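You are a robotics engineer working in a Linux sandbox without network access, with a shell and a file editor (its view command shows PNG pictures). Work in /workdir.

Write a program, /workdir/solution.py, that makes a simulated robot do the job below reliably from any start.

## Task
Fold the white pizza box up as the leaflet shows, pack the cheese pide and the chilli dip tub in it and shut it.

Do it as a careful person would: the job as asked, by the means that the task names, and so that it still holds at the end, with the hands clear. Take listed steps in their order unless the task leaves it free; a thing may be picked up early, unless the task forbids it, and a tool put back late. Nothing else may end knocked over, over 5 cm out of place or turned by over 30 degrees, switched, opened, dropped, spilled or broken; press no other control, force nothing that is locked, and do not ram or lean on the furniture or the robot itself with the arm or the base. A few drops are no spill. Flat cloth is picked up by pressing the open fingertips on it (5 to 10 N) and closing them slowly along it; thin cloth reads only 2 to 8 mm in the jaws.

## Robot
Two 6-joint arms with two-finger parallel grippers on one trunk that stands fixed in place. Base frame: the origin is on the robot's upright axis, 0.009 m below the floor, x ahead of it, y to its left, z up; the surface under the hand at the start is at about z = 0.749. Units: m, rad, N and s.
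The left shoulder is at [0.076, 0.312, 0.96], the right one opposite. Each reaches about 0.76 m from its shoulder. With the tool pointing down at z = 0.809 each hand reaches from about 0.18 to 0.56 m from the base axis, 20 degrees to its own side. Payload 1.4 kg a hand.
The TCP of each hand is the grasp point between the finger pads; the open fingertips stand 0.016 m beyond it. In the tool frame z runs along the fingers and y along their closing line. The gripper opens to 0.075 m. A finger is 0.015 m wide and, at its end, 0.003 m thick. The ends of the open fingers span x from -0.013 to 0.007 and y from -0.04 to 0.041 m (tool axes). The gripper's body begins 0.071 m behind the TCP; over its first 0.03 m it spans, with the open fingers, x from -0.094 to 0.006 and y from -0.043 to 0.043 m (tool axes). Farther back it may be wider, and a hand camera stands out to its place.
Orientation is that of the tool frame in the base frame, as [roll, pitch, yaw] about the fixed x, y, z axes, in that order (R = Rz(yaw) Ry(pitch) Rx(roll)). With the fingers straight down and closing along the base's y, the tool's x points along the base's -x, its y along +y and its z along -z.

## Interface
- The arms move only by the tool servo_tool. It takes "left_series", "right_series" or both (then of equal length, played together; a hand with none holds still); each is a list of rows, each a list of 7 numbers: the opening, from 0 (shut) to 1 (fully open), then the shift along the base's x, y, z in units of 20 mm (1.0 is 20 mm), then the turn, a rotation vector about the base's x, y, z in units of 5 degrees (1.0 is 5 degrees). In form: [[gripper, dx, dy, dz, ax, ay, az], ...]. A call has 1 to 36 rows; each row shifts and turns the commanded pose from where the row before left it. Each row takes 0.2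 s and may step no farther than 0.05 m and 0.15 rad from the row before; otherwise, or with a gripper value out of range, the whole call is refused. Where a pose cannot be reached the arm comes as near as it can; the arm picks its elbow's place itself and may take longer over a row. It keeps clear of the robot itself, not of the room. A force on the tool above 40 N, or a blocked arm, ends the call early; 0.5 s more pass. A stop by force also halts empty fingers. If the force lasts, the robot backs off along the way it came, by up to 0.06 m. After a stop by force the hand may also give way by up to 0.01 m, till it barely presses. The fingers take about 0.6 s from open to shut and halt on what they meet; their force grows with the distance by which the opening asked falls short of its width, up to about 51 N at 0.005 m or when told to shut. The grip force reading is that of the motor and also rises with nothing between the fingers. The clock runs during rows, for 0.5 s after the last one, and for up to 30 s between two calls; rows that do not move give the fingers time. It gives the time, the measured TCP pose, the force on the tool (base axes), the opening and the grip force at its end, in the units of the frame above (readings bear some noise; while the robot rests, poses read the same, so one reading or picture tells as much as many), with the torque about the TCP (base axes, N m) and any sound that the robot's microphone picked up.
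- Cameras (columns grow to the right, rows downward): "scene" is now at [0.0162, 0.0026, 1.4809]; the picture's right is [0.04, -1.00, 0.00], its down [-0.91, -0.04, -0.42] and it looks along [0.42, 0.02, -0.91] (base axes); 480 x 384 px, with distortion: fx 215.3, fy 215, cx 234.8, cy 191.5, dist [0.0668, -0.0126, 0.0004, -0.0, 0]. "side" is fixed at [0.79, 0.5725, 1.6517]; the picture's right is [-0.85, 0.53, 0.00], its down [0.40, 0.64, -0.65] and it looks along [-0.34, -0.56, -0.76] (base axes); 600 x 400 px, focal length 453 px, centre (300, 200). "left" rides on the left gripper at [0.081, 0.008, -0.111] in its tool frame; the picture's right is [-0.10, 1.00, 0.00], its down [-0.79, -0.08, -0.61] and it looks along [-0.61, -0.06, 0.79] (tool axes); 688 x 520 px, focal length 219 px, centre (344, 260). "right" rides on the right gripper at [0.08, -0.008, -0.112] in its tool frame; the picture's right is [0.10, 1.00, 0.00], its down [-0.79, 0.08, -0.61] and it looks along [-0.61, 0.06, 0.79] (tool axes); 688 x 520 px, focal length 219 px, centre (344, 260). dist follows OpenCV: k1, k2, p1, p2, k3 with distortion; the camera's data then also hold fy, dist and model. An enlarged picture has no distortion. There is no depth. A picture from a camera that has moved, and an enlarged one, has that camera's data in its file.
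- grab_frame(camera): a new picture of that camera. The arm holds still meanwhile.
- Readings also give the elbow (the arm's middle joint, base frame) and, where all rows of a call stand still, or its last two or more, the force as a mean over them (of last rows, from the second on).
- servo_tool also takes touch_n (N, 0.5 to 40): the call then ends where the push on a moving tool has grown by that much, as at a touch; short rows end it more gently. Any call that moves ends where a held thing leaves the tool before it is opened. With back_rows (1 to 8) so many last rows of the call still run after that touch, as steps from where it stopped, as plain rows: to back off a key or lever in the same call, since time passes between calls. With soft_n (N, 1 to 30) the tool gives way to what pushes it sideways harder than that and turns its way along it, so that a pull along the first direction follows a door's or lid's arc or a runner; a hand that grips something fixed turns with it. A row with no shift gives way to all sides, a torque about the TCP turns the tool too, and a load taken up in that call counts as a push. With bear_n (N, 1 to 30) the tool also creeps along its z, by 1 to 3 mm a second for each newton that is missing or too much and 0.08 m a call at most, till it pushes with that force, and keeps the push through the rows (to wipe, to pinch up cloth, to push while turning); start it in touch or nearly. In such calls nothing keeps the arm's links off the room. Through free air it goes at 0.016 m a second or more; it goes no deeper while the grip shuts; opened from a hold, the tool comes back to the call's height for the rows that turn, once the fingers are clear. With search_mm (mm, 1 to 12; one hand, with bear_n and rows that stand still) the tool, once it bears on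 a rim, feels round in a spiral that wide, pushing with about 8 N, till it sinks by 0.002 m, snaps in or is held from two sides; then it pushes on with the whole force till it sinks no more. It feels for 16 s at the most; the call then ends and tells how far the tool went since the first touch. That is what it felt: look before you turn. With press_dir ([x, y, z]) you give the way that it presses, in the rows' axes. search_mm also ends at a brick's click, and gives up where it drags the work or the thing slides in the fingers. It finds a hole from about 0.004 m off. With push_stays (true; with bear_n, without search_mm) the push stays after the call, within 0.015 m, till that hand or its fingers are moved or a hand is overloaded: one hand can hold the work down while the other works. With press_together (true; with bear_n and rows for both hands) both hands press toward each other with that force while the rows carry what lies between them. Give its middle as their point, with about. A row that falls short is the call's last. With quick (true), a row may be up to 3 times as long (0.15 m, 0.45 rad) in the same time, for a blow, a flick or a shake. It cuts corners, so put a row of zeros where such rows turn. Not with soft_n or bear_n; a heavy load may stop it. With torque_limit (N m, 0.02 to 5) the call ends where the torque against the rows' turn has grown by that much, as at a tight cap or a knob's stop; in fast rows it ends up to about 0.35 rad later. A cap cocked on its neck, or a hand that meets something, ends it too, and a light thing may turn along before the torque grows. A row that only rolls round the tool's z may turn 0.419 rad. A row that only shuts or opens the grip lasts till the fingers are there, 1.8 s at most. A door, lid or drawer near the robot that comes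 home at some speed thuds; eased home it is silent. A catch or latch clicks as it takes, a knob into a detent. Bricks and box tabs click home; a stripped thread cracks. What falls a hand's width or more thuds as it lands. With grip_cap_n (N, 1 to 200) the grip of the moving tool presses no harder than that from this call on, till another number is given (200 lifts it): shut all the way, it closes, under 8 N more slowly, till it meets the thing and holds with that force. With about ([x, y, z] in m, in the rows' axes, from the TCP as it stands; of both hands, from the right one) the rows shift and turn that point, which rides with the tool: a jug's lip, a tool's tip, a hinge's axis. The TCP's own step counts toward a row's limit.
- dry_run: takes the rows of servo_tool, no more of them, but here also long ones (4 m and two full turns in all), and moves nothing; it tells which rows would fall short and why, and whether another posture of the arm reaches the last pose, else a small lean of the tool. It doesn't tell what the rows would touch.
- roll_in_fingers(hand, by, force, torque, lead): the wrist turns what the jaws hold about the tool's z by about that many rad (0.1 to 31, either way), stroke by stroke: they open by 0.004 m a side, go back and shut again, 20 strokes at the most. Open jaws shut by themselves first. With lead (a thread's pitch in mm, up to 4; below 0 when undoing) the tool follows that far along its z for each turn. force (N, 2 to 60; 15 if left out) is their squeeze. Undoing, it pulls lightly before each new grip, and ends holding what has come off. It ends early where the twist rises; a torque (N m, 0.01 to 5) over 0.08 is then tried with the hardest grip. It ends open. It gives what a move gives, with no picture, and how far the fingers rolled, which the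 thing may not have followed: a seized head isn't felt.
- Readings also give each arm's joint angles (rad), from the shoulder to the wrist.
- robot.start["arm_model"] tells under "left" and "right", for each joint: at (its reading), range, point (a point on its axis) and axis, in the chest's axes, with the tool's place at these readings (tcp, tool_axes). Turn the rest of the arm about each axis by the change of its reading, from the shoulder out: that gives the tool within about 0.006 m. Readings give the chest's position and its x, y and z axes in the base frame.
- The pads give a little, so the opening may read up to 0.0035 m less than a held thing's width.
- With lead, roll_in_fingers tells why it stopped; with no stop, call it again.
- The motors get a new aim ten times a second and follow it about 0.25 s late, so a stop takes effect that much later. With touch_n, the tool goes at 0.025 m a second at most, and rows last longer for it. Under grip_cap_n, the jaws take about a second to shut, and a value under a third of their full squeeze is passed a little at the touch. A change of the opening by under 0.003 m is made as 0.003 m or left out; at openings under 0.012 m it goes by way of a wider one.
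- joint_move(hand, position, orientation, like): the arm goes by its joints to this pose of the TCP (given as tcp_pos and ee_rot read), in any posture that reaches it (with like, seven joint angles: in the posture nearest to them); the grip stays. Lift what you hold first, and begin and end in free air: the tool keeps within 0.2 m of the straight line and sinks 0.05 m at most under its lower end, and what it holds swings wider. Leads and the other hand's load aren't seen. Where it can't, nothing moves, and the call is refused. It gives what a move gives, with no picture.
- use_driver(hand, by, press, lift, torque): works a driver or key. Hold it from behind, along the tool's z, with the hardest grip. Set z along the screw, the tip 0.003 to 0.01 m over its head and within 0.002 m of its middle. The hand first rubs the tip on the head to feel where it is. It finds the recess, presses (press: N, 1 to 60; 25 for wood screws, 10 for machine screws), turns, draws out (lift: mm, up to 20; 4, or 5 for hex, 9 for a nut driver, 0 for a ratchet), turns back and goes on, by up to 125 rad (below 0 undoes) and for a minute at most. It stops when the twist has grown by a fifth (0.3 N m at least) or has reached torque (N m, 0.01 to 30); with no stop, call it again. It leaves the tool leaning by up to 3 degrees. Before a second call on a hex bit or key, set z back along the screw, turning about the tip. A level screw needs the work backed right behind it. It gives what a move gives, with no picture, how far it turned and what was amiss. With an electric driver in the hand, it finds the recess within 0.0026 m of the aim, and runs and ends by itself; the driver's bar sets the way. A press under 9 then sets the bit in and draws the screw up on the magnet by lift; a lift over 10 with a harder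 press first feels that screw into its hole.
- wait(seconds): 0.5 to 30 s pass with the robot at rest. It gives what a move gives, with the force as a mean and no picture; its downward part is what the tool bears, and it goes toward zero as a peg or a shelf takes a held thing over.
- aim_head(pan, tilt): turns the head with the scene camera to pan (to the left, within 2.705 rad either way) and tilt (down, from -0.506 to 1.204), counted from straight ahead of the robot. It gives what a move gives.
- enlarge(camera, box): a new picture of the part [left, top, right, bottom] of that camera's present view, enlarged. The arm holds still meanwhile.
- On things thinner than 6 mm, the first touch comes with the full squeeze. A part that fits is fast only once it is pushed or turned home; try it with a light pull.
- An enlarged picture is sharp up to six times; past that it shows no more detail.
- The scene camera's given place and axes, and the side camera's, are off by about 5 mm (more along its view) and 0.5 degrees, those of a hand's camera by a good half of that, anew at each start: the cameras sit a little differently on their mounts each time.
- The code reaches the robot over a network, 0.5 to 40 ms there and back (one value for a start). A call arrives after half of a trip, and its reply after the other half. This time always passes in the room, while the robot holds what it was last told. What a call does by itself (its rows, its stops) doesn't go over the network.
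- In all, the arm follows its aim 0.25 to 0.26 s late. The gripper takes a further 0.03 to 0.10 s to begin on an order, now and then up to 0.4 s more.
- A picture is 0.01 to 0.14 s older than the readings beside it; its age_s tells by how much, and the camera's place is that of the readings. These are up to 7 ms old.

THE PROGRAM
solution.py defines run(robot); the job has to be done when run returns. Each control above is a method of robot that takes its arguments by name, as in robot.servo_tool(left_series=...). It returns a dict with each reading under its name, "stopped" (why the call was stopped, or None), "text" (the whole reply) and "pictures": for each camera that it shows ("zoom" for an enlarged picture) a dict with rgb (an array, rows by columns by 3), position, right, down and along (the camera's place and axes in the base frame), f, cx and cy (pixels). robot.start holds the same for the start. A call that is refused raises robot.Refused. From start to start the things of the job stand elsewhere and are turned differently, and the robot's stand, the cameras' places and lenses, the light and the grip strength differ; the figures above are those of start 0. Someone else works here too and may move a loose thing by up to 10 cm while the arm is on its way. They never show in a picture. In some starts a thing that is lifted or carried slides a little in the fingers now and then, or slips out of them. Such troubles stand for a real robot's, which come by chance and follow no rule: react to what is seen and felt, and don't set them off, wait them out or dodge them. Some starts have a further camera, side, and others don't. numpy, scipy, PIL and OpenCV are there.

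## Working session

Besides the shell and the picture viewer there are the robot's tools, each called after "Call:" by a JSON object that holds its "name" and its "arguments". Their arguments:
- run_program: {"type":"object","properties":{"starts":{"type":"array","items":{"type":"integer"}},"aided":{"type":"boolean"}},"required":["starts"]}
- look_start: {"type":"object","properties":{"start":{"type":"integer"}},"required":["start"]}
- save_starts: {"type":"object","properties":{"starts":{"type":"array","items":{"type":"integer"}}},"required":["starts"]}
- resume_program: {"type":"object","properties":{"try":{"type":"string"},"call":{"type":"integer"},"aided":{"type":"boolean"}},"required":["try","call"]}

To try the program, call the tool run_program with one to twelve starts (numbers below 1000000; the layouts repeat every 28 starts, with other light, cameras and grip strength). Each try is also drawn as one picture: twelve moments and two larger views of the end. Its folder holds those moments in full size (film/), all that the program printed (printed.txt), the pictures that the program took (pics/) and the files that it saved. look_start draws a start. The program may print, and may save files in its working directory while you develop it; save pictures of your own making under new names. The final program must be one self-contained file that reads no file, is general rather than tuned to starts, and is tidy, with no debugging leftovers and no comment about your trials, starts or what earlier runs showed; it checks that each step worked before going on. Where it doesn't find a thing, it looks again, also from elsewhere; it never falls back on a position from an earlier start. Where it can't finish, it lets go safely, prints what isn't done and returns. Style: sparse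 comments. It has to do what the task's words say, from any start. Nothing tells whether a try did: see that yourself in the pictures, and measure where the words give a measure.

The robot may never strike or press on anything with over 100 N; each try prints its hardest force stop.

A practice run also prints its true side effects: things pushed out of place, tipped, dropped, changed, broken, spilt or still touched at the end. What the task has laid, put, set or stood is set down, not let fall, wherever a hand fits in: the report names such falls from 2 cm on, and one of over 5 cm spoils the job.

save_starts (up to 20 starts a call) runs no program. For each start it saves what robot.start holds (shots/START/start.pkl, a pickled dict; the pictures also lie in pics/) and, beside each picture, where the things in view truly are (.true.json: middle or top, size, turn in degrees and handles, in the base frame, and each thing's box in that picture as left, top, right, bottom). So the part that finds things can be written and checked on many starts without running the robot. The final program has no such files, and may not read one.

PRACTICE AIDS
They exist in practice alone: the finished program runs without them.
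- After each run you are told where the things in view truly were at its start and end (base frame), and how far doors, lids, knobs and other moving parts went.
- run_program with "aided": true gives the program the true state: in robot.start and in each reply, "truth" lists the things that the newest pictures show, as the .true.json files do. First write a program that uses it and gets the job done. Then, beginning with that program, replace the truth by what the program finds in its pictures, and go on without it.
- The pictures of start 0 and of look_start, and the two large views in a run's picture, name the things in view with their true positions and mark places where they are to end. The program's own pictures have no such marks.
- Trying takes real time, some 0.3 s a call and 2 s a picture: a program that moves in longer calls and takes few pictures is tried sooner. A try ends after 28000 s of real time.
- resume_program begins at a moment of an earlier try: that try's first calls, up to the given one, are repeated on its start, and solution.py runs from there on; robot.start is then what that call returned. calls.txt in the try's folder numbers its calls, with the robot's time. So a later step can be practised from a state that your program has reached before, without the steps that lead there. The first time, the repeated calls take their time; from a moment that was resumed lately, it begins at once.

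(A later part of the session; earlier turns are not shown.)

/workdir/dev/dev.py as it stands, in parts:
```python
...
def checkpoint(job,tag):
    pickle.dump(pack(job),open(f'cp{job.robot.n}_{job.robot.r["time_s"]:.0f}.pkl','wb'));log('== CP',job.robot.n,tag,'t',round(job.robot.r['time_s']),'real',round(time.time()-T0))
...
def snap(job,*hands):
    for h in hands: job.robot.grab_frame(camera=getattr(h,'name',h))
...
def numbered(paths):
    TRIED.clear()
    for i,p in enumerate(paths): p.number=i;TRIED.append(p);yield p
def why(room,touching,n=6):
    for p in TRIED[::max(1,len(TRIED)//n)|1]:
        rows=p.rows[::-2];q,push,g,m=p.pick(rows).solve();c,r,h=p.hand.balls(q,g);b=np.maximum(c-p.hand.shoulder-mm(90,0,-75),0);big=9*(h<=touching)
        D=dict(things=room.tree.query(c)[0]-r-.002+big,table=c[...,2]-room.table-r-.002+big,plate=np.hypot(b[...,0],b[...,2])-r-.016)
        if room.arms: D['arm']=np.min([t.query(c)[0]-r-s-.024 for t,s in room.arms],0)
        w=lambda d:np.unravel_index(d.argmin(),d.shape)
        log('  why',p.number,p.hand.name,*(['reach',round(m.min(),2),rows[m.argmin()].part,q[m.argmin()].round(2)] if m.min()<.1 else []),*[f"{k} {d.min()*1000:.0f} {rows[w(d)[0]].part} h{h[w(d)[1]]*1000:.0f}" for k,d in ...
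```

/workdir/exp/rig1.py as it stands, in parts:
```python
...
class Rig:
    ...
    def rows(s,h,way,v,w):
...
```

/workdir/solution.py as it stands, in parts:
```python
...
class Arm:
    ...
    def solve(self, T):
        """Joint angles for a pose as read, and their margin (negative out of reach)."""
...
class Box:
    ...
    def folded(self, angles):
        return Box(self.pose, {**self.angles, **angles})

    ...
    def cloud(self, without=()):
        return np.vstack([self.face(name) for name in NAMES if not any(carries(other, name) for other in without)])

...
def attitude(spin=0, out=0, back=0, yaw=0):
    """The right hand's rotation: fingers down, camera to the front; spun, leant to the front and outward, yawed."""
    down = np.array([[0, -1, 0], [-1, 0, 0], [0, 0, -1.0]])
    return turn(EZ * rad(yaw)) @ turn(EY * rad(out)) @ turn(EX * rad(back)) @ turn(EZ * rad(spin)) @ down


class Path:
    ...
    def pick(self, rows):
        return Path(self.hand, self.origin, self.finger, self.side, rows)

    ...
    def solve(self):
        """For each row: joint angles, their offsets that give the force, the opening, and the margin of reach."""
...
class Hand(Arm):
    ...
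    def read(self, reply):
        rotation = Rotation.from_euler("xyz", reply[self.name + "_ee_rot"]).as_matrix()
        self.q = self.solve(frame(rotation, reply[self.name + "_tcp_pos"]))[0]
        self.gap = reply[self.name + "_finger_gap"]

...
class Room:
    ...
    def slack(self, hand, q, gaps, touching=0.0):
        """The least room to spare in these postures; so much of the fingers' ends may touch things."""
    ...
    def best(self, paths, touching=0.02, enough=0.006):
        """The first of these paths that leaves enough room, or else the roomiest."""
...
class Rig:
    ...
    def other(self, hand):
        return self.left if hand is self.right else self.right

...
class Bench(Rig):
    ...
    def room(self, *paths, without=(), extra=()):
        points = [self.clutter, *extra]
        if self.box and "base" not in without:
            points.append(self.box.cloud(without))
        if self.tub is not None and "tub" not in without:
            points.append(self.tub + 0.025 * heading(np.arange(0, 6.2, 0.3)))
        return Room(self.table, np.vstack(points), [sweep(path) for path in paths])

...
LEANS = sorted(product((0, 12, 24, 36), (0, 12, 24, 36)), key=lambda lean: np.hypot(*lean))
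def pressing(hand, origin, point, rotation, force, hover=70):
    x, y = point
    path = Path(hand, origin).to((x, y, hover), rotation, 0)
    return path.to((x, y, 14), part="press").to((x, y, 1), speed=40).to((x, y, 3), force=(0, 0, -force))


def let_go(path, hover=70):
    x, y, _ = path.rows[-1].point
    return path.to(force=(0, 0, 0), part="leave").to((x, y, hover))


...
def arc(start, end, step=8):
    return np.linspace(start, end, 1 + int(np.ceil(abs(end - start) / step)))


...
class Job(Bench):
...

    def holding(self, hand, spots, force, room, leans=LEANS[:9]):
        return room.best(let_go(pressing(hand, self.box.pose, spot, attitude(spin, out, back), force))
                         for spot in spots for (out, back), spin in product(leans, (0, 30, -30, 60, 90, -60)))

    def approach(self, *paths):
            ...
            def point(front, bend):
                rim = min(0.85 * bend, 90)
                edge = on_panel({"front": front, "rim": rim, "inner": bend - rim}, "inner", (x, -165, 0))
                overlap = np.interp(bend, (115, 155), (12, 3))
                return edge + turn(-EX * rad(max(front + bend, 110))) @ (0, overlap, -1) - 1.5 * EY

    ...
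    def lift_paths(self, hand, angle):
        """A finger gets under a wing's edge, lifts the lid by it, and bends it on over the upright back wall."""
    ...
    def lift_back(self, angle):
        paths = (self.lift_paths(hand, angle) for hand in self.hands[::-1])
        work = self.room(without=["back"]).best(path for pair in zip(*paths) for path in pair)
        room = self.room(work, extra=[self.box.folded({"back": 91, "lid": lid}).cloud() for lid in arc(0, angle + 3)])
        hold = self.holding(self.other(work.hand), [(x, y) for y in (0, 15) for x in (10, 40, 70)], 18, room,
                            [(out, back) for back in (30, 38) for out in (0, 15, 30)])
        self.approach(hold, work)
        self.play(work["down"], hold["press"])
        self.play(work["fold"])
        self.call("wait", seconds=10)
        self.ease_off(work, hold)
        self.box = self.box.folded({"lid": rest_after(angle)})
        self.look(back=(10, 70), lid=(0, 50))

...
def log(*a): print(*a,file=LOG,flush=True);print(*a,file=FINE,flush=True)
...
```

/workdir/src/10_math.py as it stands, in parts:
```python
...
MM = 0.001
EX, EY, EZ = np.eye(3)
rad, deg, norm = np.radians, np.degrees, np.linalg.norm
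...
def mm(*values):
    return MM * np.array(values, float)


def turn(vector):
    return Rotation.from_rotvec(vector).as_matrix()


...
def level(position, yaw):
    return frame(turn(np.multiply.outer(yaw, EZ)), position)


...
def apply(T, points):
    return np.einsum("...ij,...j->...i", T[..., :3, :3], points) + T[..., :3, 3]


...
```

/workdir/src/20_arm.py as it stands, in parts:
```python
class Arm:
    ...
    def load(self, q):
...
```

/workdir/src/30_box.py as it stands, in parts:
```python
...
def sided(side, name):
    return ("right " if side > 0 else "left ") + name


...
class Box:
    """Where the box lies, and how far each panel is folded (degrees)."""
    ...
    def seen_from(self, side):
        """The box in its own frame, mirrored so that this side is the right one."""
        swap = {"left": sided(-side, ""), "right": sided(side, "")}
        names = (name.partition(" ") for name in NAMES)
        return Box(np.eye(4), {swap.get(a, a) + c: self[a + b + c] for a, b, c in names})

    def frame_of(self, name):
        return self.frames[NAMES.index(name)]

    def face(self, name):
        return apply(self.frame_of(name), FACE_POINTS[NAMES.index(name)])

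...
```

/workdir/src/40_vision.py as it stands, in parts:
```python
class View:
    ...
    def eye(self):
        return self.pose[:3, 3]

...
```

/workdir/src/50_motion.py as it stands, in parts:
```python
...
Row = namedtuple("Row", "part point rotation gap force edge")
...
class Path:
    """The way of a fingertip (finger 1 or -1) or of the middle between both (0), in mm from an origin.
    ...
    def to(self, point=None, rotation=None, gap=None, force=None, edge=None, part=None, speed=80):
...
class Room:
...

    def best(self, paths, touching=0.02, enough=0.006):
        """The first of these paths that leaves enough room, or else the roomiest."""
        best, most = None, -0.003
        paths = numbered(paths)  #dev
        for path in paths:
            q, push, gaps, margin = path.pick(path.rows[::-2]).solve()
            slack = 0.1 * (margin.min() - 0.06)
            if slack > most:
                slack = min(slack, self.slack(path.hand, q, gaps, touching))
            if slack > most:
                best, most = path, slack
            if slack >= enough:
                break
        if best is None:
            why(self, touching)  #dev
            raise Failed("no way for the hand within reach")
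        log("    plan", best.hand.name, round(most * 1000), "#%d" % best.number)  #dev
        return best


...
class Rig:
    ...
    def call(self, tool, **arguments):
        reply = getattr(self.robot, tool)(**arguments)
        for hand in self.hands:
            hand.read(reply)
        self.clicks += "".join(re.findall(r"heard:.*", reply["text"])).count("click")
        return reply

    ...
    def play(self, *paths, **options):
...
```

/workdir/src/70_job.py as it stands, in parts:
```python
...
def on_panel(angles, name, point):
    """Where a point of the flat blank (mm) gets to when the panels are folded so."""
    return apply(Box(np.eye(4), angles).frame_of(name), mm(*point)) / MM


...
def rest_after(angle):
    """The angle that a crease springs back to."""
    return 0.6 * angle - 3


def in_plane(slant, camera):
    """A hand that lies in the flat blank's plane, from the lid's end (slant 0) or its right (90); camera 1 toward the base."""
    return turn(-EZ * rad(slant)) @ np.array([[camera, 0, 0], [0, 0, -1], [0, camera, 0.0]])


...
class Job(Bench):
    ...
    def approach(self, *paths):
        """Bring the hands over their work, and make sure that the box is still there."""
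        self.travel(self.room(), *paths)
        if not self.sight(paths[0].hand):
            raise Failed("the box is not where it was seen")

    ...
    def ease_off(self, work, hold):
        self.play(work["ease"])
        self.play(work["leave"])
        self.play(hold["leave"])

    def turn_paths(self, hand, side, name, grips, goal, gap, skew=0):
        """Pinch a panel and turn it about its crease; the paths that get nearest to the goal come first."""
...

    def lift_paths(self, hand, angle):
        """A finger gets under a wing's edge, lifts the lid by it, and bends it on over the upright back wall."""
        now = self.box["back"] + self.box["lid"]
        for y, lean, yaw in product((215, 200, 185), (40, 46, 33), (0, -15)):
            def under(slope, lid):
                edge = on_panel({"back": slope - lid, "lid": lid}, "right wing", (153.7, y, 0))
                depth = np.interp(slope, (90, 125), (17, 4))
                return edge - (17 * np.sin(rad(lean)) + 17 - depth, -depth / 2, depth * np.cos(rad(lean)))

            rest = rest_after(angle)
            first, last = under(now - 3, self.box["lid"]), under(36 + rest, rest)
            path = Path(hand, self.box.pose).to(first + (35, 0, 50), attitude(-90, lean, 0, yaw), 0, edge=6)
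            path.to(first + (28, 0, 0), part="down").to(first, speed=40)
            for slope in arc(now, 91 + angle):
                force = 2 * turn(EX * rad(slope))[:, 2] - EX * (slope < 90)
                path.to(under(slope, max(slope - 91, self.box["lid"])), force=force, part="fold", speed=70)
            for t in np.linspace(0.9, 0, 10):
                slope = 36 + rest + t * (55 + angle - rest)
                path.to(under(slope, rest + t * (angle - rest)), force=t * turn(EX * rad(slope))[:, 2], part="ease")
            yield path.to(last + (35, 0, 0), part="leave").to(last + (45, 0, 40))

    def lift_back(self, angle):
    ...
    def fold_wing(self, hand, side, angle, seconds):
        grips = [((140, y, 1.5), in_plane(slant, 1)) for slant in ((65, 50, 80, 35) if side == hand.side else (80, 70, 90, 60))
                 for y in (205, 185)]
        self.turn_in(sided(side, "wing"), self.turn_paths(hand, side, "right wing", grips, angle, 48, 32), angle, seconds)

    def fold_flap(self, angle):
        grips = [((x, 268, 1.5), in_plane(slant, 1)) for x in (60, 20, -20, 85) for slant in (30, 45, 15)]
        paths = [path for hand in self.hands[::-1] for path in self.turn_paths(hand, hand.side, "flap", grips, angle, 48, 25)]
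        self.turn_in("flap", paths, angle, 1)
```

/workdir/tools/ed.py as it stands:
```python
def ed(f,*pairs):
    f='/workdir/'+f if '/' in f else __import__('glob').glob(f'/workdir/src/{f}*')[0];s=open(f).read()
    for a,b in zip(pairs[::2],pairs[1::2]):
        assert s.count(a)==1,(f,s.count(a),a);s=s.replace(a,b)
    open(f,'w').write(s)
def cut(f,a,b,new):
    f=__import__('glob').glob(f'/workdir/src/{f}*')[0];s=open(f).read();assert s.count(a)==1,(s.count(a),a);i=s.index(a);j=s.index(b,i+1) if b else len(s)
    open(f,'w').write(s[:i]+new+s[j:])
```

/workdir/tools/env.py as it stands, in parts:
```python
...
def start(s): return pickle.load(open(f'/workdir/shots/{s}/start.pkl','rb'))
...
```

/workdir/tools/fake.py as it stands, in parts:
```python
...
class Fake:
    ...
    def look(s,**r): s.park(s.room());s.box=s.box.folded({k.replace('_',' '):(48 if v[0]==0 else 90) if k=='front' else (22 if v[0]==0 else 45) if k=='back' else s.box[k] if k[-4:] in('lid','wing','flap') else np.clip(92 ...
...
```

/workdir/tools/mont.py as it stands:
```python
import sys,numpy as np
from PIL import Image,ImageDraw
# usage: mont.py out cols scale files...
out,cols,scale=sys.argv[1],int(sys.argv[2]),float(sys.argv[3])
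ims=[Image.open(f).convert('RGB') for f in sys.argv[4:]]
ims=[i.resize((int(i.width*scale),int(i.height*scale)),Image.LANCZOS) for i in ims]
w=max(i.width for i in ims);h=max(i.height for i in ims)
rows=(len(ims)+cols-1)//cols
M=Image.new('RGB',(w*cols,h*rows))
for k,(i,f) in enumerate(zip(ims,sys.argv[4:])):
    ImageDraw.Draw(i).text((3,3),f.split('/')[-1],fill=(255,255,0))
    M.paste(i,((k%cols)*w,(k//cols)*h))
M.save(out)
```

```bash
cd /workdir && cat dev/dev.py; cat tools/build tools/fk tools/lg tools/fine tools/ed.py; ls tools; cat tools/fake*.py | head -80
```

```text
import pickle,os,time,traceback,json,glob
np.set_printoptions(precision=3,suppress=True,linewidth=200)
LOG=open('log.txt','w');FINE=open('fine.txt','w')
def log(*a): print(*a,file=LOG,flush=True);print(*a,file=FINE,flush=True)
TRUE={'front wall':'front','wall top':'rim','inner wall':'inner','back wall':'back','right lid wing':'right wing','left lid wing':'left wing','lid flap':'flap'}
def short(n): return ''.join(w[0] for w in n.split()).upper().replace('E','') if ' ' in n else n
class Spy:
    def __init__(s,robot): s.robot=robot;s.start=robot.start;s.Refused=robot.Refused;s.n=0;s.T={};s.note(s.start)
    def note(s,r):
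        s.fresh=set()
        if 'time_s' in r: s.r=r
        if 'zoom' in r.get('pictures',{}): s.zoom=r['pictures']['zoom']
        for t in r.get('truth') or []:
            n=t['name'].replace('white pizza box ','');s.T[TRUE.get(n,n)]=t;s.fresh.add(TRUE.get(n,n))
    def __getattr__(s,n):
        def f(**k):
            s.n+=1;r=getattr(s.robot,n)(**k);s.note(r)
            extra=[l for l in r['text'].split('\n') if l and not l.startswith(('left_','right_','chest','head','time_s','left joints allow','right joints allow','stops so'))]
            if extra and n=='servo_tool': log('   !!',s.n,' | '.join(extra)[:260])
            return r
        return f
def state(job):
    T=job.robot.T;b=T.get('white pizza box')
    if not b: return ''
    was=job.__dict__.setdefault('shown',{});a=''
    for n in NAMES:
        if n in T and abs(T[n]['now']-was.get(n,0))>1.9: was[n]=T[n]['now'];a+=f" {short(n)}={T[n]['now']:.0f}"
    p=np.r_[np.array(b['centre'])*1000,b['yaw'],b['tilt']]
    if abs(p-was.setdefault('box',p)).max()>1.9: a+=f" box+{(p-was['box']).round().astype(int)}";was['box']=p
    return a
def trace(job,paths,i=None):
    out=[]
    for p in paths:
        h=p.hand;r=p.rows[-1 if i is None else min(i,len(p.rows)-1)];M=p.origin[:3,:3]*[p.side,1,1]
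        at=(apply(h.pose(),[MM*r.edge,-p.side*p.finger*h.gap/2,FINGERTIP])-p.origin[:3,3])@M/MM
        I=lambda v:' '.join(str(int(x)) for x in np.round(v))
        out.append(f"{h.name[0]}.{r.part} ({I(at)}) e({I(at-r.point)}) F({I(h.force()@M)})"+(f" g{h.gap*1000:.0f}" if abs(h.gap/MM-r.gap)>1 else ''))
    if i is None: log('    ',*out,state(job))
    else:
        keep=dict(job.__dict__.get('shown',{}));print('       ',i,*out,state(job),file=FINE);job.shown=keep
def compare(job,fit,view):
    T=job.robot.T;b=fit.box;t=T.get('white pizza box')
    log('   look',job.robot.n,f"{fit.count}/{len(b.outline(view.eye)[0])}",(b.centre[:2]*1000).round(),round(deg(b.yaw)),((b.centre-t['centre'])[:2]*1000).round() if t else '',*[f"{short(n)}={b[n]:.0f}"+(f"/{T[n]['now']:.0f}"+'?'*(n not in job.robot.fresh) if n in T else '') for n in NAMES if b[n]>10 or T.get(n,{}).get('now',0)>5])
def keep_look(job,box,ranges):
    pickle.dump((job.robot.zoom,job.correction,job.gains,box.pose,box.angles,ranges,{k:v for k,v in job.robot.T.items()},job.robot.fresh),open(f'look{job.robot.n}.pkl','wb'))
def pack(job):
    d={k:v for k,v in job.__dict__.items() if k not in('robot','hands','left','right')}
    for k,v in d.items():
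        if isinstance(v,(Box,View,Plan)): d[k]=('obj',type(v).__name__,v.__dict__)
    return d,[h.__dict__ for h in job.hands],job.robot.n,job.robot.r['time_s']
def unpack(robot,f):
    d,H,n,_=pickle.load(open(f,'rb'));job=Job.__new__(Job);job.robot=robot;robot.n=n;job.clicks=0
    def make(c,dd): o=object.__new__(globals()[c]);o.__dict__.update(dd);return o
    for k,v in d.items(): setattr(job,k,make(*v[1:]) if isinstance(v,tuple) and len(v)==3 and isinstance(v[0],str) else v)
    job.left,job.right=job.hands=[make('Hand',h) for h in H];return job
def checkpoint(job,tag):
    pickle.dump(pack(job),open(f'cp{job.robot.n}_{job.robot.r["time_s"]:.0f}.pkl','wb'));log('== CP',job.robot.n,tag,'t',round(job.robot.r['time_s']),'real',round(time.time()-T0))
T0=time.time()
def oops():
    import sys;e=sys.exc_info()[1];log('ERROR',repr(e),[(f.name,f.lineno) for f in traceback.extract_tb(e.__traceback__)[2:]])
def run(robot):
    robot=Spy(robot);t=robot.start['time_s']
    if t>1:
        def d(f):
            _,H,_,tt=pickle.load(open(f,'rb'));return abs(tt-t)*.01+sum(norm(h['q']-np.delete(robot.start[h['name']+'_joint angles'],2)) for h in H)
        f=min([f for f in glob.glob('/workdir/runs/*/cp*.pkl') if abs(float(f[:-4].split('_')[-1])-t)<1.5],key=d);log('resume',f);job=unpack(robot,f)
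    else: job=Job(robot)
    try: script(job,t>1)
    except Exception: oops()
def snap(job,*hands):
    for h in hands: job.robot.grab_frame(camera=getattr(h,'name',h))
TRIED=[]
def numbered(paths):
    TRIED.clear()
    for i,p in enumerate(paths): p.number=i;TRIED.append(p);yield p
def why(room,touching,n=6):
    for p in TRIED[::max(1,len(TRIED)//n)|1]:
        rows=p.rows[::-2];q,push,g,m=p.pick(rows).solve();c,r,h=p.hand.balls(q,g);b=np.maximum(c-p.hand.shoulder-mm(90,0,-75),0);big=9*(h<=touching)
        D=dict(things=room.tree.query(c)[0]-r-.002+big,table=c[...,2]-room.table-r-.002+big,plate=np.hypot(b[...,0],b[...,2])-r-.016)
        if room.arms: D['arm']=np.min([t.query(c)[0]-r-s-.024 for t,s in room.arms],0)
        w=lambda d:np.unravel_index(d.argmin(),d.shape)
        log('  why',p.number,p.hand.name,*(['reach',round(m.min(),2),rows[m.argmin()].part,q[m.argmin()].round(2)] if m.min()<.1 else []),*[f"{k} {d.min()*1000:.0f} {rows[w(d)[0]].part} h{h[w(d)[1]]*1000:.0f}" for k,d in D.items() if d.min()<.004])
#!/bin/bash
# dev build: sources + dev shim + script from stdin
cd /workdir; cat src/*.py dev/dev.py - > solution.py; python3 -c "compile(open('solution.py').read(),'s','exec')"
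#!/bin/bash
cd /workdir; python3 tools/fake.py "$@"; grep -E "plan|turn|why|ERR|CP|REACH" /tmp/fk/log.txt | tr -s ' \n' ' ' | sed 's/ why/\n why/g'; echo
#!/bin/bash
# lg [pattern-to-drop] : logs of the newest run call
n=$(ls /workdir/runs|tail -1|cut -d_ -f1)
for d in /workdir/runs/${n}_*; do echo "#### $(basename $d)"; grep -Ev "${1:-^$}" $d/log.txt | sed 's/  */ /g' | cut -c1-${2:-200}; done
#!/bin/bash
d=$(ls -d /workdir/runs/*${2}|tail -1); grep -Ev "plan|${1:-^$}" $d/fine.txt | sed 's/  */ /g' | cut -c1-170
def ed(f,*pairs):
    f='/workdir/'+f if '/' in f else __import__('glob').glob(f'/workdir/src/{f}*')[0];s=open(f).read()
    for a,b in zip(pairs[::2],pairs[1::2]):
        assert s.count(a)==1,(f,s.count(a),a);s=s.replace(a,b)
    open(f,'w').write(s)
def cut(f,a,b,new):
    f=__import__('glob').glob(f'/workdir/src/{f}*')[0];s=open(f).read();assert s.count(a)==1,(s.count(a),a);i=s.index(a);j=s.index(b,i+1) if b else len(s)
    open(f,'w').write(s[:i]+new+s[j:])
build
cal1.py
cal2.py
cal3.py
crop.py
dry.py
ed.py
env.py
fake.py
fine
fk
fric.py
geom.py
kp.py
lg
mont.py
rebuild
rect.py
relook.py
survey.py
top.py
"""offline dry run: fake.py START [checkpoint]  (perfect tracking, drawn pictures, no physics)"""
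import sys,os,pickle,json,glob
os.makedirs('/tmp/fk',exist_ok=True);cp=os.path.abspath(sys.argv[2]) if sys.argv[2:] else None;os.chdir('/tmp/fk');exec(compile(open('/workdir/solution.py').read(),'/workdir/solution.py','exec'))
n=int(sys.argv[1]);st=pickle.load(open(f'/workdir/shots/{n}/start.pkl','rb'));T={t['name']:t for f in glob.glob(f'/workdir/shots/{n}/pics/*.true.json') for t in json.load(open(f))['things']}
class Fake:
    Refused=KeyError
    def __init__(s):
        s.start=st;s.H={h:Hand(st,h) for h in('left','right')};s.r=dict(st);s.r.setdefault("text","");b=T['white pizza box'];s.box=Box(level(np.array(b['centre'])-[0,0,.0015],rad(b['yaw'])));s.tub=np.array(T['chilli dip tub']['centre'])+[0,0,.016]
    def servo_tool(s,**k):
        for h,H in s.H.items():
            rows=k.get(h+'_series') or [];assert len(rows)<=36;P=H.chain(H.q)[0]
            for r in np.array(rows):
                assert norm(r[1:4])<=2.5 and norm(r[4:])<=1.71;P=nudged(P,np.r_[r[1:4]*.02,r[4:]*rad(5)]);H.q,m=H.solve(P);s.r[h+'_finger_gap']=r[0]*.075
                if m<0: log('REACH',h,H.q)
            s.r[h+'_tcp_pos']=P[:3,3];s.r[h+'_ee_rot']=Rotation.from_matrix(P[:3,:3]).as_euler('xyz');s.r['time_s']+=.25+.1*len(rows)
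        return dict(s.r)
    def draw(s,p,P=None):
        p={k:v for k,v in p.items() if k not in('dist','fy')}
        if P is not None: p.update(right=P[:3,0],down=P[:3,1],along=P[:3,2],position=P[:3,3])
        v=View(p);im=np.zeros_like(p['rgb']);im[:]=(90,130,70);fill=lambda X,c:cv2.fillPoly(im,[np.int32((v.project(X)-.5)*16)],c,8,4)
        for F,pn in zip(s.box.frames,PANELS.values()): fill(apply(F,np.vstack([np.linspace(a,b,9) for a,b in zip(pn.corners,np.roll(pn.corners,-1,0))])+[0,0,.0015]),(220,)*3)
        for r,c in((.0245,(230,)*3),(.0165,(200,40,30))): fill(s.tub+r*heading(np.arange(0,6.2,.2)),c)
        return {**p,'rgb':im}
    def grab_frame(s,camera):
        H=s.H.get(camera);return {**s.r,'pictures':{camera:s.draw(st['pictures'][camera],H and H.true_pose(H.q)@H.mount)}}
    def enlarge(s,camera,box):
        p=dict(st['pictures'][camera]);k=min(480/(box[2]-box[0]),384/(box[3]-box[1]));p.update(f=p['f']*k,cx=(p['cx']-box[0])*k,cy=(p['cy']-box[1])*k);return {**s.r,'pictures':{'zoom':s.draw(p)}}
    def __getattr__(s,n): return lambda **k:dict(s.r)
f=Fake()
if cp:
    job=unpack(Spy(f),cp);f.box=job.box;f.tub=np.zeros(3) if job.tub is None else job.tub
    for h in job.hands: f.H[h.name].q=h.aim;f.H[h.name].errors=h.errors;f.r[h.name+'_finger_gap']=h.opening
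    Job.sight=lambda s,h:True
    def look(s,**r): s.park(s.room());s.box=s.box.folded({k.replace('_',' '):(48 if v[0]==0 else 90) if k=='front' else (22 if v[0]==0 else 45) if k=='back' else s.box[k] if k[-4:] in('lid','wing','flap') else np.clip(92,*v) for k,v in r.items()})
    Job.look=look
    def pb(s): s.box=Box(level(np.r_[eval(os.environ.get("P",".38,0")),s.table],rad(float(os.environ.get("YAW",0))-90)))
    Job.place_blank=pb
    try: script(job,True)
    except Exception: oops()
else: run(f)
```

```bash
cd /workdir && python3 - <<'E'
exec(open('tools/ed.py').read())
ed('70','''    def holding(self, hand, spots, force, room, leans=LEANS[:9]):
        return room.best(let_go(pressing(hand, self.box.pose, spot, attitude(spin, out, back), force))
                         for spot in spots for (out, back), spin in product(leans, (0, 30, -30, 60, 90, -60)))
''','''    def holding(self, hand, spots, force, room, leans=LEANS[:9], hover=70):
        return room.best(let_go(pressing(hand, self.box.pose, spot, attitude(spin, out, back), force, hover), hover)
                         for spot in spots for (out, back), spin in product(leans, (0, 30, -30, 60, 90, -60)))
''','''        hold = self.holding(self.other(work.hand), [(x, y) for y in (0, 15) for x in (10, 40, 70)], 18, room,
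                            [(out, back) for back in (30, 38) for out in (0, 15, 30)])
''','''        stand = self.holding(self.other(work.hand), [(x, y) for y in (-5, -18) for x in (20, 50)], 18, room,
                             [(out, back) for back in (30, 38) for out in (15, 30, 0)], hover=14).rows[0]
        log("   stand", stand.point, stand.rotation[:, 2], stand.rotation[:, 0])  #dev
        hold = let_go(pressing(self.other(work.hand), self.box.pose, stand.point[:2], stand.rotation, 18))
''')
E
tools/rebuild; tail -12 solution.py; tools/fk 25 runs/038_start25/cp358*; grep stand /tmp/fk/log.txt
```

```text
        if room.arms: D['arm']=np.min([t.query(c)[0]-r-s-.024 for t,s in room.arms],0)
        w=lambda d:np.unravel_index(d.argmin(),d.shape)
        log('  why',p.number,p.hand.name,*(['reach',round(m.min(),2),rows[m.argmin()].part,q[m.argmin()].round(2)] if m.min()<.1 else []),*[f"{k} {d.min()*1000:.0f} {rows[w(d)[0]].part} h{h[w(d)[1]]*1000:.0f}" for k,d in D.items() if d.min()<.004])
def script(job,resumed):
    job.lift_back(45)
    checkpoint(job,'lifted')
    for h in job.hands[::-1]:
        job.fold_wing(h,h.side,125,1)
        job.fold_wing(job.other(h),h.side,159,12)
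        checkpoint(job,'wing')
    job.fold_flap(115)
    checkpoint(job,'flap')
 plan right 20 #0
 why 0 left things -31 press h126
 why 25 left things -18 leave h148
 why 50 left things -28 press h148
 why 75 left things -16 leave h148
 why 100 left things -11 leave h61
 why 125 left things -15 leave h148 ERROR Failed('no way for the hand within reach') [('lift_back', 1403), ('holding', 1131), ('best', 699)] 
```

```bash
cd /workdir && cat > /tmp/t.py <<'E'
def script(job,resumed):
    for angle in (45,35):
        work=job.room(without=["back"]).best(job.lift_paths(job.right,angle))
        room = job.room(work, extra=[job.box.folded({"back": 91, "lid": lid}).cloud() for lid in arc(0, angle + 3)])
        R=[]
        for x,y,out,back,spin in product((20,60),(-5,-20),(0,15,30,45),(20,30,40),(0,30,60,90,120,-60)):
            p=pressing(job.left,job.box.pose,(x,y),attitude(spin,out,back),18);q,push,g,m=p.pick(p.rows[-1:]).solve()
            if m.min()>.1: R.append((round(1000*room.slack(job.left,q,g,.02)),x,y,out,back,spin))
        log('plan',sorted(R)[::-1][:10])
E
cp solution.py /tmp/keep.py; tools/build < /tmp/t.py; tools/fk 25 runs/038_start25/cp358*
```

```text
 plan right 20 #0 plan [(-4, 60, -5, 30, 20, 120), (-4, 60, -20, 15, 20, 120), (-5, 60, -5, 45, 20, 120), (-5, 60, -20, 30, 20, 120), (-5, 20, -20, 30, 20, 120), (-6, 60, -5, 15, 40, 60), (-6, 60, -5, 15, 30, 90), (-6, 20, -5, 15, 40, 60), (-6, 20, -5, 15, 30, 90), (-7, 60, -5, 15, 40, -60)] plan right 20 #0 plan [(4, 20, -5, 15, 30, 90), (2, 60, -5, 15, 30, 90), (1, 60, -5, 30, 30, 90), (1, 20, -5, 30, 30, 90), (0, 20, -20, 30, 20, 90), (-1, 20, -5, 0, 30, 90), (-2, 60, -5, 45, 30, 90), (-2, 60, -20, 30, 20, 90), (-2, 20, -5, 45, 30, 90), (-2, 20, -5, 30, 20, 120)] 
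```

```bash
cd /workdir && python3 - <<'E'
exec(open('tools/ed.py').read())
ed('70','''[(x, y) for y in (-5, -18) for x in (20, 50)], 18, room,
                             [(out, back) for back in (30, 38) for out in (15, 30, 0)], hover=14).rows[0]''','''[(20, -5), (20, -18), (55, -10)], 18, room,
                             [(15, 30), (15, 22), (30, 25)], hover=14).rows[0]''')
E
tools/build <<'E'
def script(job,resumed):
    job.lift_back(30)
    checkpoint(job,'lifted')
    for h in job.hands[::-1]:
        job.fold_wing(h,h.side,125,1)
        job.fold_wing(job.other(h),h.side,159,12)
        checkpoint(job,'wing')
    job.fold_flap(115)
    checkpoint(job,'flap')
E
tools/fk 25 runs/038_start25/cp358*; grep stand /tmp/fk/log.txt
```

```text
 plan right 20 #0 plan left 4 #4 == CP 366 lifted t 22 real 1 plan right 50 #0 turn right [-0.769 0.205 -0.606] [ 0.52 0.432 -0.737] plan left 6 #41 plan left 30 #0 turn left [ 0.238 0.741 -0.628] [ 0.919 0.219 -0.327]
 why 0 right arm -80 leave h250
 why 55 right arm -80 leave h250
 why 110 right arm -82 press h250
 why 165 right arm -79 press h250
 why 220 right arm -79 leave h250
 why 275 right things -7 press h46 arm -70 press h250 ERROR Failed('no way for the hand within reach') [('fold_wing', 1433), ('turn_in', 1420), ('holding', 1131), ('best', 699)] 
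   stand [20. -5. 14.] [-0.224  0.5   -0.837] [ 0.966 -0.    -0.259]
```

```bash
cd /workdir && cat > /tmp/t.py <<'E'
def script(job,resumed):
    for pose in (job.box.pose,level(np.r_[.38,0,job.table],rad(-90))):
      for h in job.hands:
        for slant in (45,60,75):
            out=[]
            for back,lid in ((45,0),(45,15),(88,8),(88,25)):
                A=np.arange(0,171,10);rows=[]
                for a in A:
                    T=Box(np.eye(4),{'back':back,'lid':lid,'right wing':a}).frame_of('right wing')
                    rows.append(Row('',apply(T,mm(140,205,1.5))/MM,T[:3,:3]@in_plane(slant,1),0,(0,0,0),0))
                m=Path(h,pose,rows=rows).solve()[3];ok=A[m>.12];out.append(f"{ok.min()}-{ok.max()}" if len(ok) else 'none')
            log('R',h.name,slant,*out)
E
tools/build < /tmp/t.py; tools/fk 25 runs/038_start25/cp358*; cat /tmp/fk/log.txt
```

```text
R left 45 none 30-110 0-140 0-130
R left 60 30-100 10-120 0-130 0-120
R left 75 20-120 10-130 0-120 0-20
R right 45 30-110 10-130 0-140 0-120
R right 60 20-120 10-130 0-130 0-110
R right 75 10-130 10-130 0-110 0-10
R left 45 none 30-100 0-150 0-140
R left 60 40-90 20-120 0-140 0-130
R left 75 20-110 10-130 0-130 0-20
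R right 45 none 30-110 0-150 0-140
R right 60 30-100 10-120 0-140 0-120
R right 75 20-120 10-130 0-130 0-10
```

```bash
cd /workdir && sed -i 's/for slant in (45,60,75)/for slant in (15,25,35)/; s/((45,0),(45,15),(88,8),(88,25))/((45,15),(45,25),(70,5),(80,8),(88,15))/; s/for h in job.hands:/for h in job.hands[1:]:/' /tmp/t.py; tools/build < /tmp/t.py; tools/fk 25 runs/038_start25/cp358*; cat /tmp/fk/log.txt; python3 -c "
import pickle;s=pickle.load(open('shots/25/start.pkl','rb'));print(s['arm_model']['right']['range'])"
```

```text
R right 15 none 10-130 0-150 0-170 0-160
R right 25 30-110 0-140 0-150 0-160 0-150
R right 35 10-120 0-140 0-150 0-150 0-140
R right 15 none none 30-110 0-170 0-160
R right 25 none 30-100 10-130 0-160 0-160
R right 35 50-90 20-120 0-130 0-150 0-150
[[-2.58309, 3.01942], [-1.53589, 2.05949], [0.0, 0.0], [0.03491, 3.05433], [-1.53589, 1.53589], [0.03491, 3.10669], [-2.05949, 2.05949]]
```

```bash
cd /workdir && python3 - <<'E'
exec(open('tools/ed.py').read())
cut('70','    def lift_paths(',None,'''    def wing_paths(self, hand, angle):
        """Pinch a wing lightly and stand the lid up by it; then pinch hard, crease the lid's hinge and turn the wing in."""
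        box = self.box.seen_from(hand.side)
        now, fresh = np.array([box["back"], box["lid"], box["right wing"]]), box["back"] < 35 or box["lid"] < 15
        for goal, skew, slant in product((angle, angle - 6, angle - 12), (32, 42), (38, 32)):
            def at(back, lid, wing, slant, spin=0, rise=0):
                T, S = (box.folded({"back": back, "lid": lid, "right wing": a}).frame_of("right wing") for a in (wing, wing + spin))
                R = S[:3, :3] @ in_plane(slant, 1)
                return apply(T, mm(141, 210, 1.5)) / MM - rise * R[:, 2], R

            def move(*end, force=0, part=None):
                for t in np.linspace(0, 1, 2 + int(abs(end - state).max() / 8))[1:]:
                    path.to(*at(*state + t * (end - state)), force=(0, 0, -force), part=part)
                state[:] = end

            state = np.r_[now, 80 if fresh else 45]
            spin = max(skew - now[2], 0)
            path = Path(hand, self.box.pose).to(*at(*state, spin, 45), 48).to(*at(*state, spin), part="down")
            state[2] += spin
            path.to(*at(*state), 0, part="grip", speed=30).to()
            move(90, max(now[1], 8), state[2], slant, part="lift") if fresh else move(*state[:3], slant, part="lift")
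            if fresh:
                move(85, 25, *state[2:], force=5, part="fold")
                move(62, 45, *state[2:], force=6)
            move(62, 28, *state[2:], part="fold")
            move(62, 28, goal, slant)
            move(47, 24, rest_after(goal) + 8, slant, part="ease")
            path.to(gap=36, speed=30).to()
            yield path.to(*at(*state, 0, 50), part="leave")

    def turn_in(self, name, paths, angle, seconds):
        """Fold a wing or the flap with one of these paths while the other hand holds the box down."""
        others = [self.box.face(other) for other in ("left wing", "right wing") if other != name]
        work = self.room(without=["back"], extra=others).best(paths, touching=0.03)
        log("   turn", work.hand.name, work["grip"].rows[0].rotation[:, 2], work["fold"].rows[-1].rotation[:, 2])  #dev
        room = self.room(work, extra=[self.box.folded({"back": 85, "lid": 25}).cloud()] * (name != "flap"))
        hold = self.holding(self.other(work.hand), [(x, y) for x in (40, 70, 95) for y in (-10, -30)], 18, room)
        self.approach(hold, work)
        self.play(work["down"], hold["press"])
        self.play(work["grip"], grip_cap_n=8)
        if work["lift"].rows:
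            self.play(work["lift"])
        self.play(work["fold"], grip_cap_n=45)
        snap(self, "scene")  #dev
        self.call("wait", seconds=seconds)
        self.ease_off(work, hold)
        self.box = self.box.folded({"lid": 24, name: rest_after(angle)})
        self.look(back=(10, 70), lid=(0, 50), **{name: (0, 110)})

    def fold_wing(self, hand, angle):
        self.turn_in(sided(hand.side, "wing"), self.wing_paths(hand, angle), angle, 12)

    def fold_flap(self, angle):
        grips = [((x, 268, 1.5), in_plane(slant, 1)) for x in (60, 20, -20, 85) for slant in (30, 45, 15)]
        paths = [path for hand in self.hands[::-1] for path in self.turn_paths(hand, hand.side, "flap", grips, angle, 48, 25)]
        self.turn_in("flap", paths, angle, 1)
''')
ed('70','leans=LEANS[:9], hover=70)','leans=LEANS[:9])','attitude(spin, out, back), force, hover), hover)','attitude(spin, out, back), force))')
E
tools/build <<'E'
def script(job,resumed):
    for h in job.hands[::-1]:
        job.fold_wing(h,152)
        checkpoint(job,'wing')
    job.fold_flap(140)
    checkpoint(job,'flap')
E
tools/fk 25 runs/038_start25/cp358*
```

```text
 plan right 21 #0 turn right [-0.835 0.025 -0.549] [ 0.544 0.289 -0.788]
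 why 0 left things -28 press h169 arm -36 leave h250
 why 55 left things -22 press h148 arm -52 press h191
 why 110 left things -31 press h169 arm -14 leave h99
 why 165 left things -30 leave h250 arm -62 press h191
 why 220 left things -28 leave h250 arm -44 press h191
 why 275 left things -27 press h250 arm -16 press h139 ERROR Failed('no way for the hand within reach') [('fold_wing', 1428), ('turn_in', 1414), ('holding', 1131), ('best', 699)] 
```

```bash
cd /workdir && cat > /tmp/t.py <<'E'
def script(job,resumed):
  for pose in (job.box.pose,level(np.r_[.38,0,job.table],rad(-90))):
    job.box=Box(pose,job.box.angles)
    for h in job.hands:
        work=job.room(without=["back"]).best(job.wing_paths(h,152),touching=.03)
        room = job.room(work, extra=[job.box.folded({"back": 85, "lid": 25}).cloud()])
        R=[];o=job.other(h)
        for x,y,out,back,spin in product((40,70),(-5,-20),(12,24,36,45),(12,24,36),(0,45,90,-45)):
            p=pressing(o,job.box.pose,(x,y),attitude(spin,out,back),18,55);q,push,g,m=p.pick(p.rows[::3]).solve()
            if m.min()>.1: R.append((round(1000*room.slack(o,q,g,.02)),x,y,out,back,spin))
        log('R',sorted(R)[::-1][:6])
E
tools/build < /tmp/t.py; tools/fk 25 runs/038_start25/cp358*;grep R /tmp/fk/log.txt
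```

```text
 why 0 left reach -0.22 down [ 0.11 1.49 0.24 1.36 0.6 -0.26]
 why 3 left reach 0.0 down [ 0.15 1.28 0.56 1.14 0.77 -0.12]
 why 6 left reach 0.0 down [ 0.15 1.28 0.56 1.14 0.77 -0.12]
 why 9 left reach -0.22 down [ 0.11 1.49 0.24 1.36 0.6 -0.26] ERROR Failed('no way for the hand within reach') [('best', 699)] 
ERROR Failed('no way for the hand within reach') [('best', 699)]
```

```bash
cd /workdir && python3 - <<'E'
exec(open('tools/ed.py').read())
ed('70','''    def wing_paths(''','''    def lift_paths(self, hand):
        """The fingers get under a wing's edge and lift the lid and the back wall by it."""
        now = self.box["back"]
        for y, lean, yaw in product((215, 200, 185), (40, 46, 33), (0, -15, -30)):
            def under(back):
                edge = on_panel({"back": back}, "right wing", (153.7, y, 0))
                return edge - 17 * np.array([np.sin(rad(lean)), -0.5, np.cos(rad(lean))])

            path = Path(hand, self.box.pose).to(under(now - 3) + (35, 0, 50), attitude(-90, lean, 0, yaw), 0, edge=6)
            path.to(under(now - 3) + (28, 0, 0), part="down").to(under(now - 3), speed=40)
            for back in arc(now, 97):
                path.to(under(back), force=2 * turn(EX * rad(back))[:, 2] - EX, part="fold", speed=70)
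            for back in arc(90, 36):
                path.to(under(back), force=(back - 36) / 50 * turn(EX * rad(back))[:, 2], part="ease")
            yield path.to(under(36) + (35, 0, 0), part="leave").to(under(36) + (45, 0, 40))

    def lift_back(self):
        work = self.room(without=["back"]).best(path for pair in zip(*map(self.lift_paths, self.hands)) for path in pair)
        room = self.room(work, extra=[self.box.folded({"back": 91, "lid": 10}).cloud()])
        hold = self.holding(self.other(work.hand), [(x, y) for y in (0, -20) for x in (30, 60)], 18, room)
        self.approach(hold, work)
        self.play(work["down"], hold["press"])
        self.play(work["fold"])
        self.call("wait", seconds=8)
        self.ease_off(work, hold)
        self.look(back=(10, 70))

    def wing_paths(''','box["back"] < 35 or box["lid"] < 15','box["lid"] < 15')
E
sed -i 's/job.box=Box(pose,job.box.angles)/job.box=Box(pose,job.box.angles).folded({"back":46})/' /tmp/t.py; tools/build < /tmp/t.py; tools/fk 25 runs/038_start25/cp358*;grep '^R' /tmp/fk/log.txt
```

```text
 plan left 20 #0 plan right 21 #0 plan left 21 #0 plan right 28 #0 
R [(-1, 70, -20, 12, 24, -45), (-4, 70, -5, 45, 12, 90), (-4, 70, -5, 12, 36, -45), (-4, 70, -20, 45, 12, 90), (-4, 40, -20, 24, 24, -45), (-5, 70, -5, 45, 24, 90)]
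R [(3, 70, -5, 24, 36, 0), (-1, 70, -20, 12, 24, -45), (-2, 40, -20, 36, 24, 0), (-3, 70, -20, 24, 24, 0), (-4, 70, -5, 45, 12, 90), (-4, 70, -5, 12, 36, -45)]
R [(4, 70, -5, 24, 36, 0), (-1, 70, -20, 12, 24, -45), (-2, 40, -20, 36, 24, 0), (-3, 70, -20, 24, 24, 0), (-4, 70, -5, 45, 12, 90), (-4, 70, -5, 12, 36, -45)]
R [(4, 70, -5, 24, 36, 0), (-1, 70, -20, 12, 24, -45), (-2, 40, -20, 36, 24, 0), (-3, 70, -20, 24, 24, 0), (-4, 70, -5, 12, 36, -45), (-4, 70, -20, 24, 36, 0)]
```

```bash
cd /workdir && sed -i 's/product((40,70),(-5,-20),(12,24,36,45),(12,24,36),(0,45,90,-45))/product((50,65),(5,-8),(20,30,40),(30,36,42),(0,20,-20))/; s/for h in job.hands:/for h in job.hands[:1]:/' /tmp/t.py; cat >> /tmp/t.py <<'E'
        for r in sorted(R)[::-1][:2]:
            list(numbered([pressing(o,job.box.pose,r[1:3],attitude(r[5],r[3],r[4]),18,55)]));why(room,.02)
E
sed -i 's/d.min()<.004/d.min()<.012/' dev/dev.py; tools/build < /tmp/t.py; tools/fk 25 runs/038_start25/cp358*;grep '^R' /tmp/fk/log.txt; sed -i 's/d.min()<.012/d.min()<.004/' dev/dev.py
```

```text
 plan left 20 #0
 why 0 right things -0 press h99 table 9 press h24 plate -2 press h139 arm -3 press h250
 why 0 right things -0 press h99 table 9 press h24 plate -4 press h139 plan left 21 #0
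 why 0 right things 1 press h76 table 9 press h24
 why 0 right things 1 press h76 table 9 press h24 arm 5 press h250 
R [(-4, 50, 5, 20, 36, -20), (-5, 65, 5, 20, 36, -20), (-5, 50, 5, 40, 36, 20), (-5, 50, 5, 30, 36, -20), (-6, 65, 5, 30, 36, 20), (-7, 65, 5, 40, 36, 20)]
R [(2, 65, -8, 20, 36, -20), (2, 50, -8, 20, 36, -20), (1, 65, -8, 30, 36, 0), (0, 65, -8, 30, 30, 20), (0, 65, -8, 20, 36, 0), (-1, 65, 5, 20, 42, 0)]
```

```bash
cd /workdir && python3 - <<'E'
exec(open('tools/ed.py').read())
ed('70','''    def lift_paths(''','''    def anchoring(self, hand, room):
        """Hold the box by its front wall, out of the lid's way."""
        def path(x, out):
            way = Path(hand, self.box.pose).to((x, -68, 70), attitude(90, out), 30).to((x, -68, 22), part="press", speed=60)
            way.to(gap=0, speed=30).to().to(force=(0, 0, -10))
            return way.to(force=(0, 0, 0), part="leave").to(gap=28).to().to().to((x, -68, 62))

        return room.best((path(x, out) for out in (28, 36, 18) for x in (75, 60)), touching=0.04)

    def lift_paths(''','''        hold = self.holding(self.other(work.hand), [(x, y) for x in (40, 70, 95) for y in (-10, -30)], 18, room)
        self.approach(hold, work)
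        self.play(work["down"], hold["press"])
''','''        hold = self.anchoring(self.other(work.hand), room)
        self.approach(hold, work)
        self.play(work["down"], hold["press"], grip_cap_n=40)
''')
E
tools/build <<'E'
def script(job,resumed):
    job.lift_back()
    checkpoint(job,'lifted')
    for h in job.hands[::-1]:
        job.fold_wing(h,152)
        checkpoint(job,'wing')
    job.fold_flap(140)
    checkpoint(job,'flap')
E
tools/fk 25 runs/038_start25/cp358*
```

```text
 plan right 20 #1 plan left 7 #10 == CP 366 lifted t 21 real 0 plan right 21 #0 turn right [-0.835 0.246 -0.492] [ 0.544 0.289 -0.788]
 why 0 left arm -23 start h76
 why 1 left arm -33 leave h99
 why 2 left things 4 leave h46 arm -15 start h76
 why 3 left things 4 leave h46 arm -25 start h76
 why 4 left arm -36 start h99
 why 5 left arm -37 leave h250 ERROR Failed('no way for the hand within reach') [('fold_wing', 1464), ('turn_in', 1450), ('anchoring', 1385), ('best', 699)] 
```

```bash
cd /workdir && python3 - <<'E'
exec(open('tools/ed.py').read())
ed('50','''    def best(self, paths, touching=0.02, enough=0.006):
        """The first of these paths that leaves enough room, or else the roomiest."""''','''    def best(self, paths, touching=0.02, enough=0.006, part=None):
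        """The first of these paths that leaves enough room (in one part, if named), or else the roomiest."""''',
'''            q, push, gaps, margin = path.pick(path.rows[::-2]).solve()
            slack = 0.1''','''            q, push, gaps, margin = path.pick((path[part] if part else path).rows[::-2]).solve()
            slack = 0.1''')
ed('70','''            way.to(gap=0, speed=30).to().to(force=(0, 0, -10))''','''            way.to(gap=0, part="grip", speed=30).to().to(force=(0, 0, -10))''',
'for out in (28, 36, 18) for x in (75, 60)), touching=0.04)','for x, out in ((80, 28), (80, 36), (78, 44), (85, 18))), touching=0.04, part="grip")',
'''        self.play(work["down"], hold["press"], grip_cap_n=40)
        self.play(work["grip"], grip_cap_n=8)''','''        self.play(work["down"], hold["press"])
        self.play(hold["grip"], grip_cap_n=40)
        self.play(work["grip"], grip_cap_n=8)''')
E
tools/rebuild; tools/fk 25 runs/038_start25/cp358*
```

```text
 plan right 20 #1 plan left 7 #10 == CP 366 lifted t 21 real 0 plan right 21 #0 turn right [-0.835 0.246 -0.492] [ 0.544 0.289 -0.788] plan left 4 #1 == CP 378 wing t 45 real 0 plan left 20 #0 turn left [-0.6 0.096 -0.794] [ 0.544 0.289 -0.788] plan right 4 #1 == CP 390 wing t 65 real 1 plan right 25 #1 turn right [-0.5 0.06 -0.864] [-0.5 0.828 -0.253] plan left 7 #0 == CP 403 flap t 91 real 1 
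```

Call:
{"name": "resume_program", "arguments": {"try": "038_start25", "call": 358, "aided": true}}

```text
start 25: the program ran to its end; ended at 770 s after 14 calls; force stops 0; side effects: none; picture: runs/040_start25/film.png
truly, at the start (base frame, m): white pizza box middle [0.47, -0.112, 0.747], turned -96.0 degrees; cheese pide middle [0.39, 0.215, 0.763], turned -36.0 degrees; white pizza box inside top [0.471, -0.112, 0.749], turned -96.0 degrees; chilli dip tub middle [0.371, -0.325, 0.762], turned -95.0 degrees; white pizza box right front ear middle [0.359, -0.246, 0.747], turned to -0.0 degrees (shut 90.0, open 0.0); white pizza box left front ear middle [0.388, 0.041, 0.747], turned to -0.0 degrees (shut 90.0, open 0.0); white pizza box inner wall middle [0.325, -0.097, 0.747], turned to 0.0 degrees (shut 90.0, open 0.0); white pizza box right side middle [0.455, -0.256, 0.747], turned to 0.0 degrees (shut 90.0, open 0.0); white pizza box wall top middle [0.35, -0.1, 0.747], turned to -0.0 degrees (shut 90.0, open 0.0); white pizza box front wall middle [0.376, -0.103, 0.747], turned to -0.0 degrees (shut 90.0, open 0.0); white pizza box left side middle [0.484, 0.031, 0.747], turned to 0.0 degrees (shut 90.0, open 0.0); pide board middle [0.39, 0.215, 0.749], turned -124.0 degrees; white pizza box right back ear middle [0.548, -0.265, 0.747], turned to 0.0 degrees (shut 90.0, open 0.0); white pizza box back wall middle [0.563, -0.122, 0.747], turned to -0.0 degrees (shut 90.0, open 0.0); white pizza box left back ear middle [0.578, 0.021, 0.747], turned to 0.0 degrees (shut 90.0, open 0.0); white pizza box right lid wing middle [0.641, -0.265, 0.747], turned to 0.0 degrees (shut 90.0, open 0.0)
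truly, at the end (base frame, m): white pizza box middle [0.336, -0.039, 0.747], turned -96.0 degrees; cheese pide middle [0.39, 0.215, 0.763], turned -36.0 degrees; white pizza box inside top [0.338, -0.039, 0.749], turned -96.0 degrees; chilli dip tub middle [0.41, -0.376, 0.762], turned -96.0 degrees; white pizza box right lid wing middle [0.473, -0.188, 0.829], turned to 1.5 degrees (shut 90.0, open 0.0); white pizza box left side middle [0.349, 0.083, 0.77], turned to 89.1 degrees (shut 90.0, open 0.0); white pizza box wall top middle [0.268, -0.031, 0.792], turned to 88.4 degrees (shut 90.0, open 0.0); white pizza box inner wall middle [0.272, -0.032, 0.77], turned to 90.7 degrees (shut 90.0, open 0.0); white pizza box front wall middle [0.265, -0.031, 0.77], turned to 89.3 degrees (shut 90.0, open 0.0); white pizza box left back ear middle [0.414, 0.05, 0.77], turned to 89.6 degrees (shut 90.0, open 0.0); white pizza box right back ear middle [0.393, -0.141, 0.77], turned to 92.1 degrees (shut 90.0, open 0.0); white pizza box back wall middle [0.423, -0.048, 0.763], turned to 44.8 degrees (shut 90.0, open 0.0); white pizza box lid middle [0.486, -0.055, 0.826], turned to 0.6 degrees (shut 90.0, open 0.0); white pizza box right side middle [0.323, -0.159, 0.77], turned to 90.1 degrees (shut 90.0, open 0.0); white pizza box lid flap middle [0.545, -0.061, 0.887], turned to 0.2 degrees (shut 90.0, open 0.0); pide board middle [0.39, 0.215, 0.749], turned -124.0 degrees
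truly, parts that move: white pizza box right front ear turns from 90 (shut) to 0 (open) degrees: -0 at the start, -0 to -0 on the way, -0 at the end; white pizza box left front ear turns from 90 (shut) to 0 (open) degrees: -0 at the start, -0 to 89.6 on the way, 89.6 at the end; white pizza box inner wall turns from 90 (shut) to 0 (open) degrees: 0 at the start, 0 to 90.7 on the way, 90.7 at the end; white pizza box right side turns from 90 (shut) to 0 (open) degrees: 0 at the start, 0 to 90.1 on the way, 90.1 at the end; white pizza box wall top turns from 90 (shut) to 0 (open) degrees: -0 at the start, -0 to 88.4 on the way, 88.4 at the end; white pizza box front wall turns from 90 (shut) to 0 (open) degrees: -0 at the start, -0 to 89.3 on the way, 89.3 at the end; white pizza box left side turns from 90 (shut) to 0 (open) degrees: 0 at the start, 0 to 89.2 on the way, 89.1 at the end; white pizza box right back ear turns from 90 (shut) to 0 (open) degrees: 0 at the start, 0 to 92.1 on the way, 92.1 at the end
```

```bash
cd /workdir && tools/lg 'plan|sight|\.down|\.press'
```

```text
#### 040_start25
resume /workdir/runs/038_start25/cp358_725.pkl
 r.fold (142 60 130) e(-1 -4 -1) F(-1 -1 -1) back=90 lid=9 RW=4
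 r.ease (144 196 72) e(2 -1 0) F(-1 0 0) back=45 lid=1 RW=2
 r.leave (186 195 108) e(-2 -2 -4) F(1 0 1) 
 l.leave (30 -1 63) e(0 -1 -7) F(0 0 2) 
 look 369 313/365 [335. -39.] -96 [-1. -0.] front=90/89? rim=82/88? inner=98/91? back=46/45? RS=89/90 RF=91 RB=93/92 LS=89/89? LF=89/90? LB=90/90?
== CP 369 lifted t 762 real 38
 turn right [-0.835 0.257 -0.487] [ 0.544 0.289 -0.788]
ERROR Failed('the box is not where it was seen') [('fold_wing', 1465), ('turn_in', 1451), ('approach', 1138)]
```

```bash
cd /workdir && tools/lg | grep sight; ls runs/040_start25/pics | tail -4; python3 tools/mont.py pics/m.png 2 0.7 $(ls runs/040_start25/pics/*_left.png | tail -2)
```

```text
 sight left 183 2.6
 sight left 182 9.0
433_zoom.json
433_zoom.png
437_left.json
437_left.png
```

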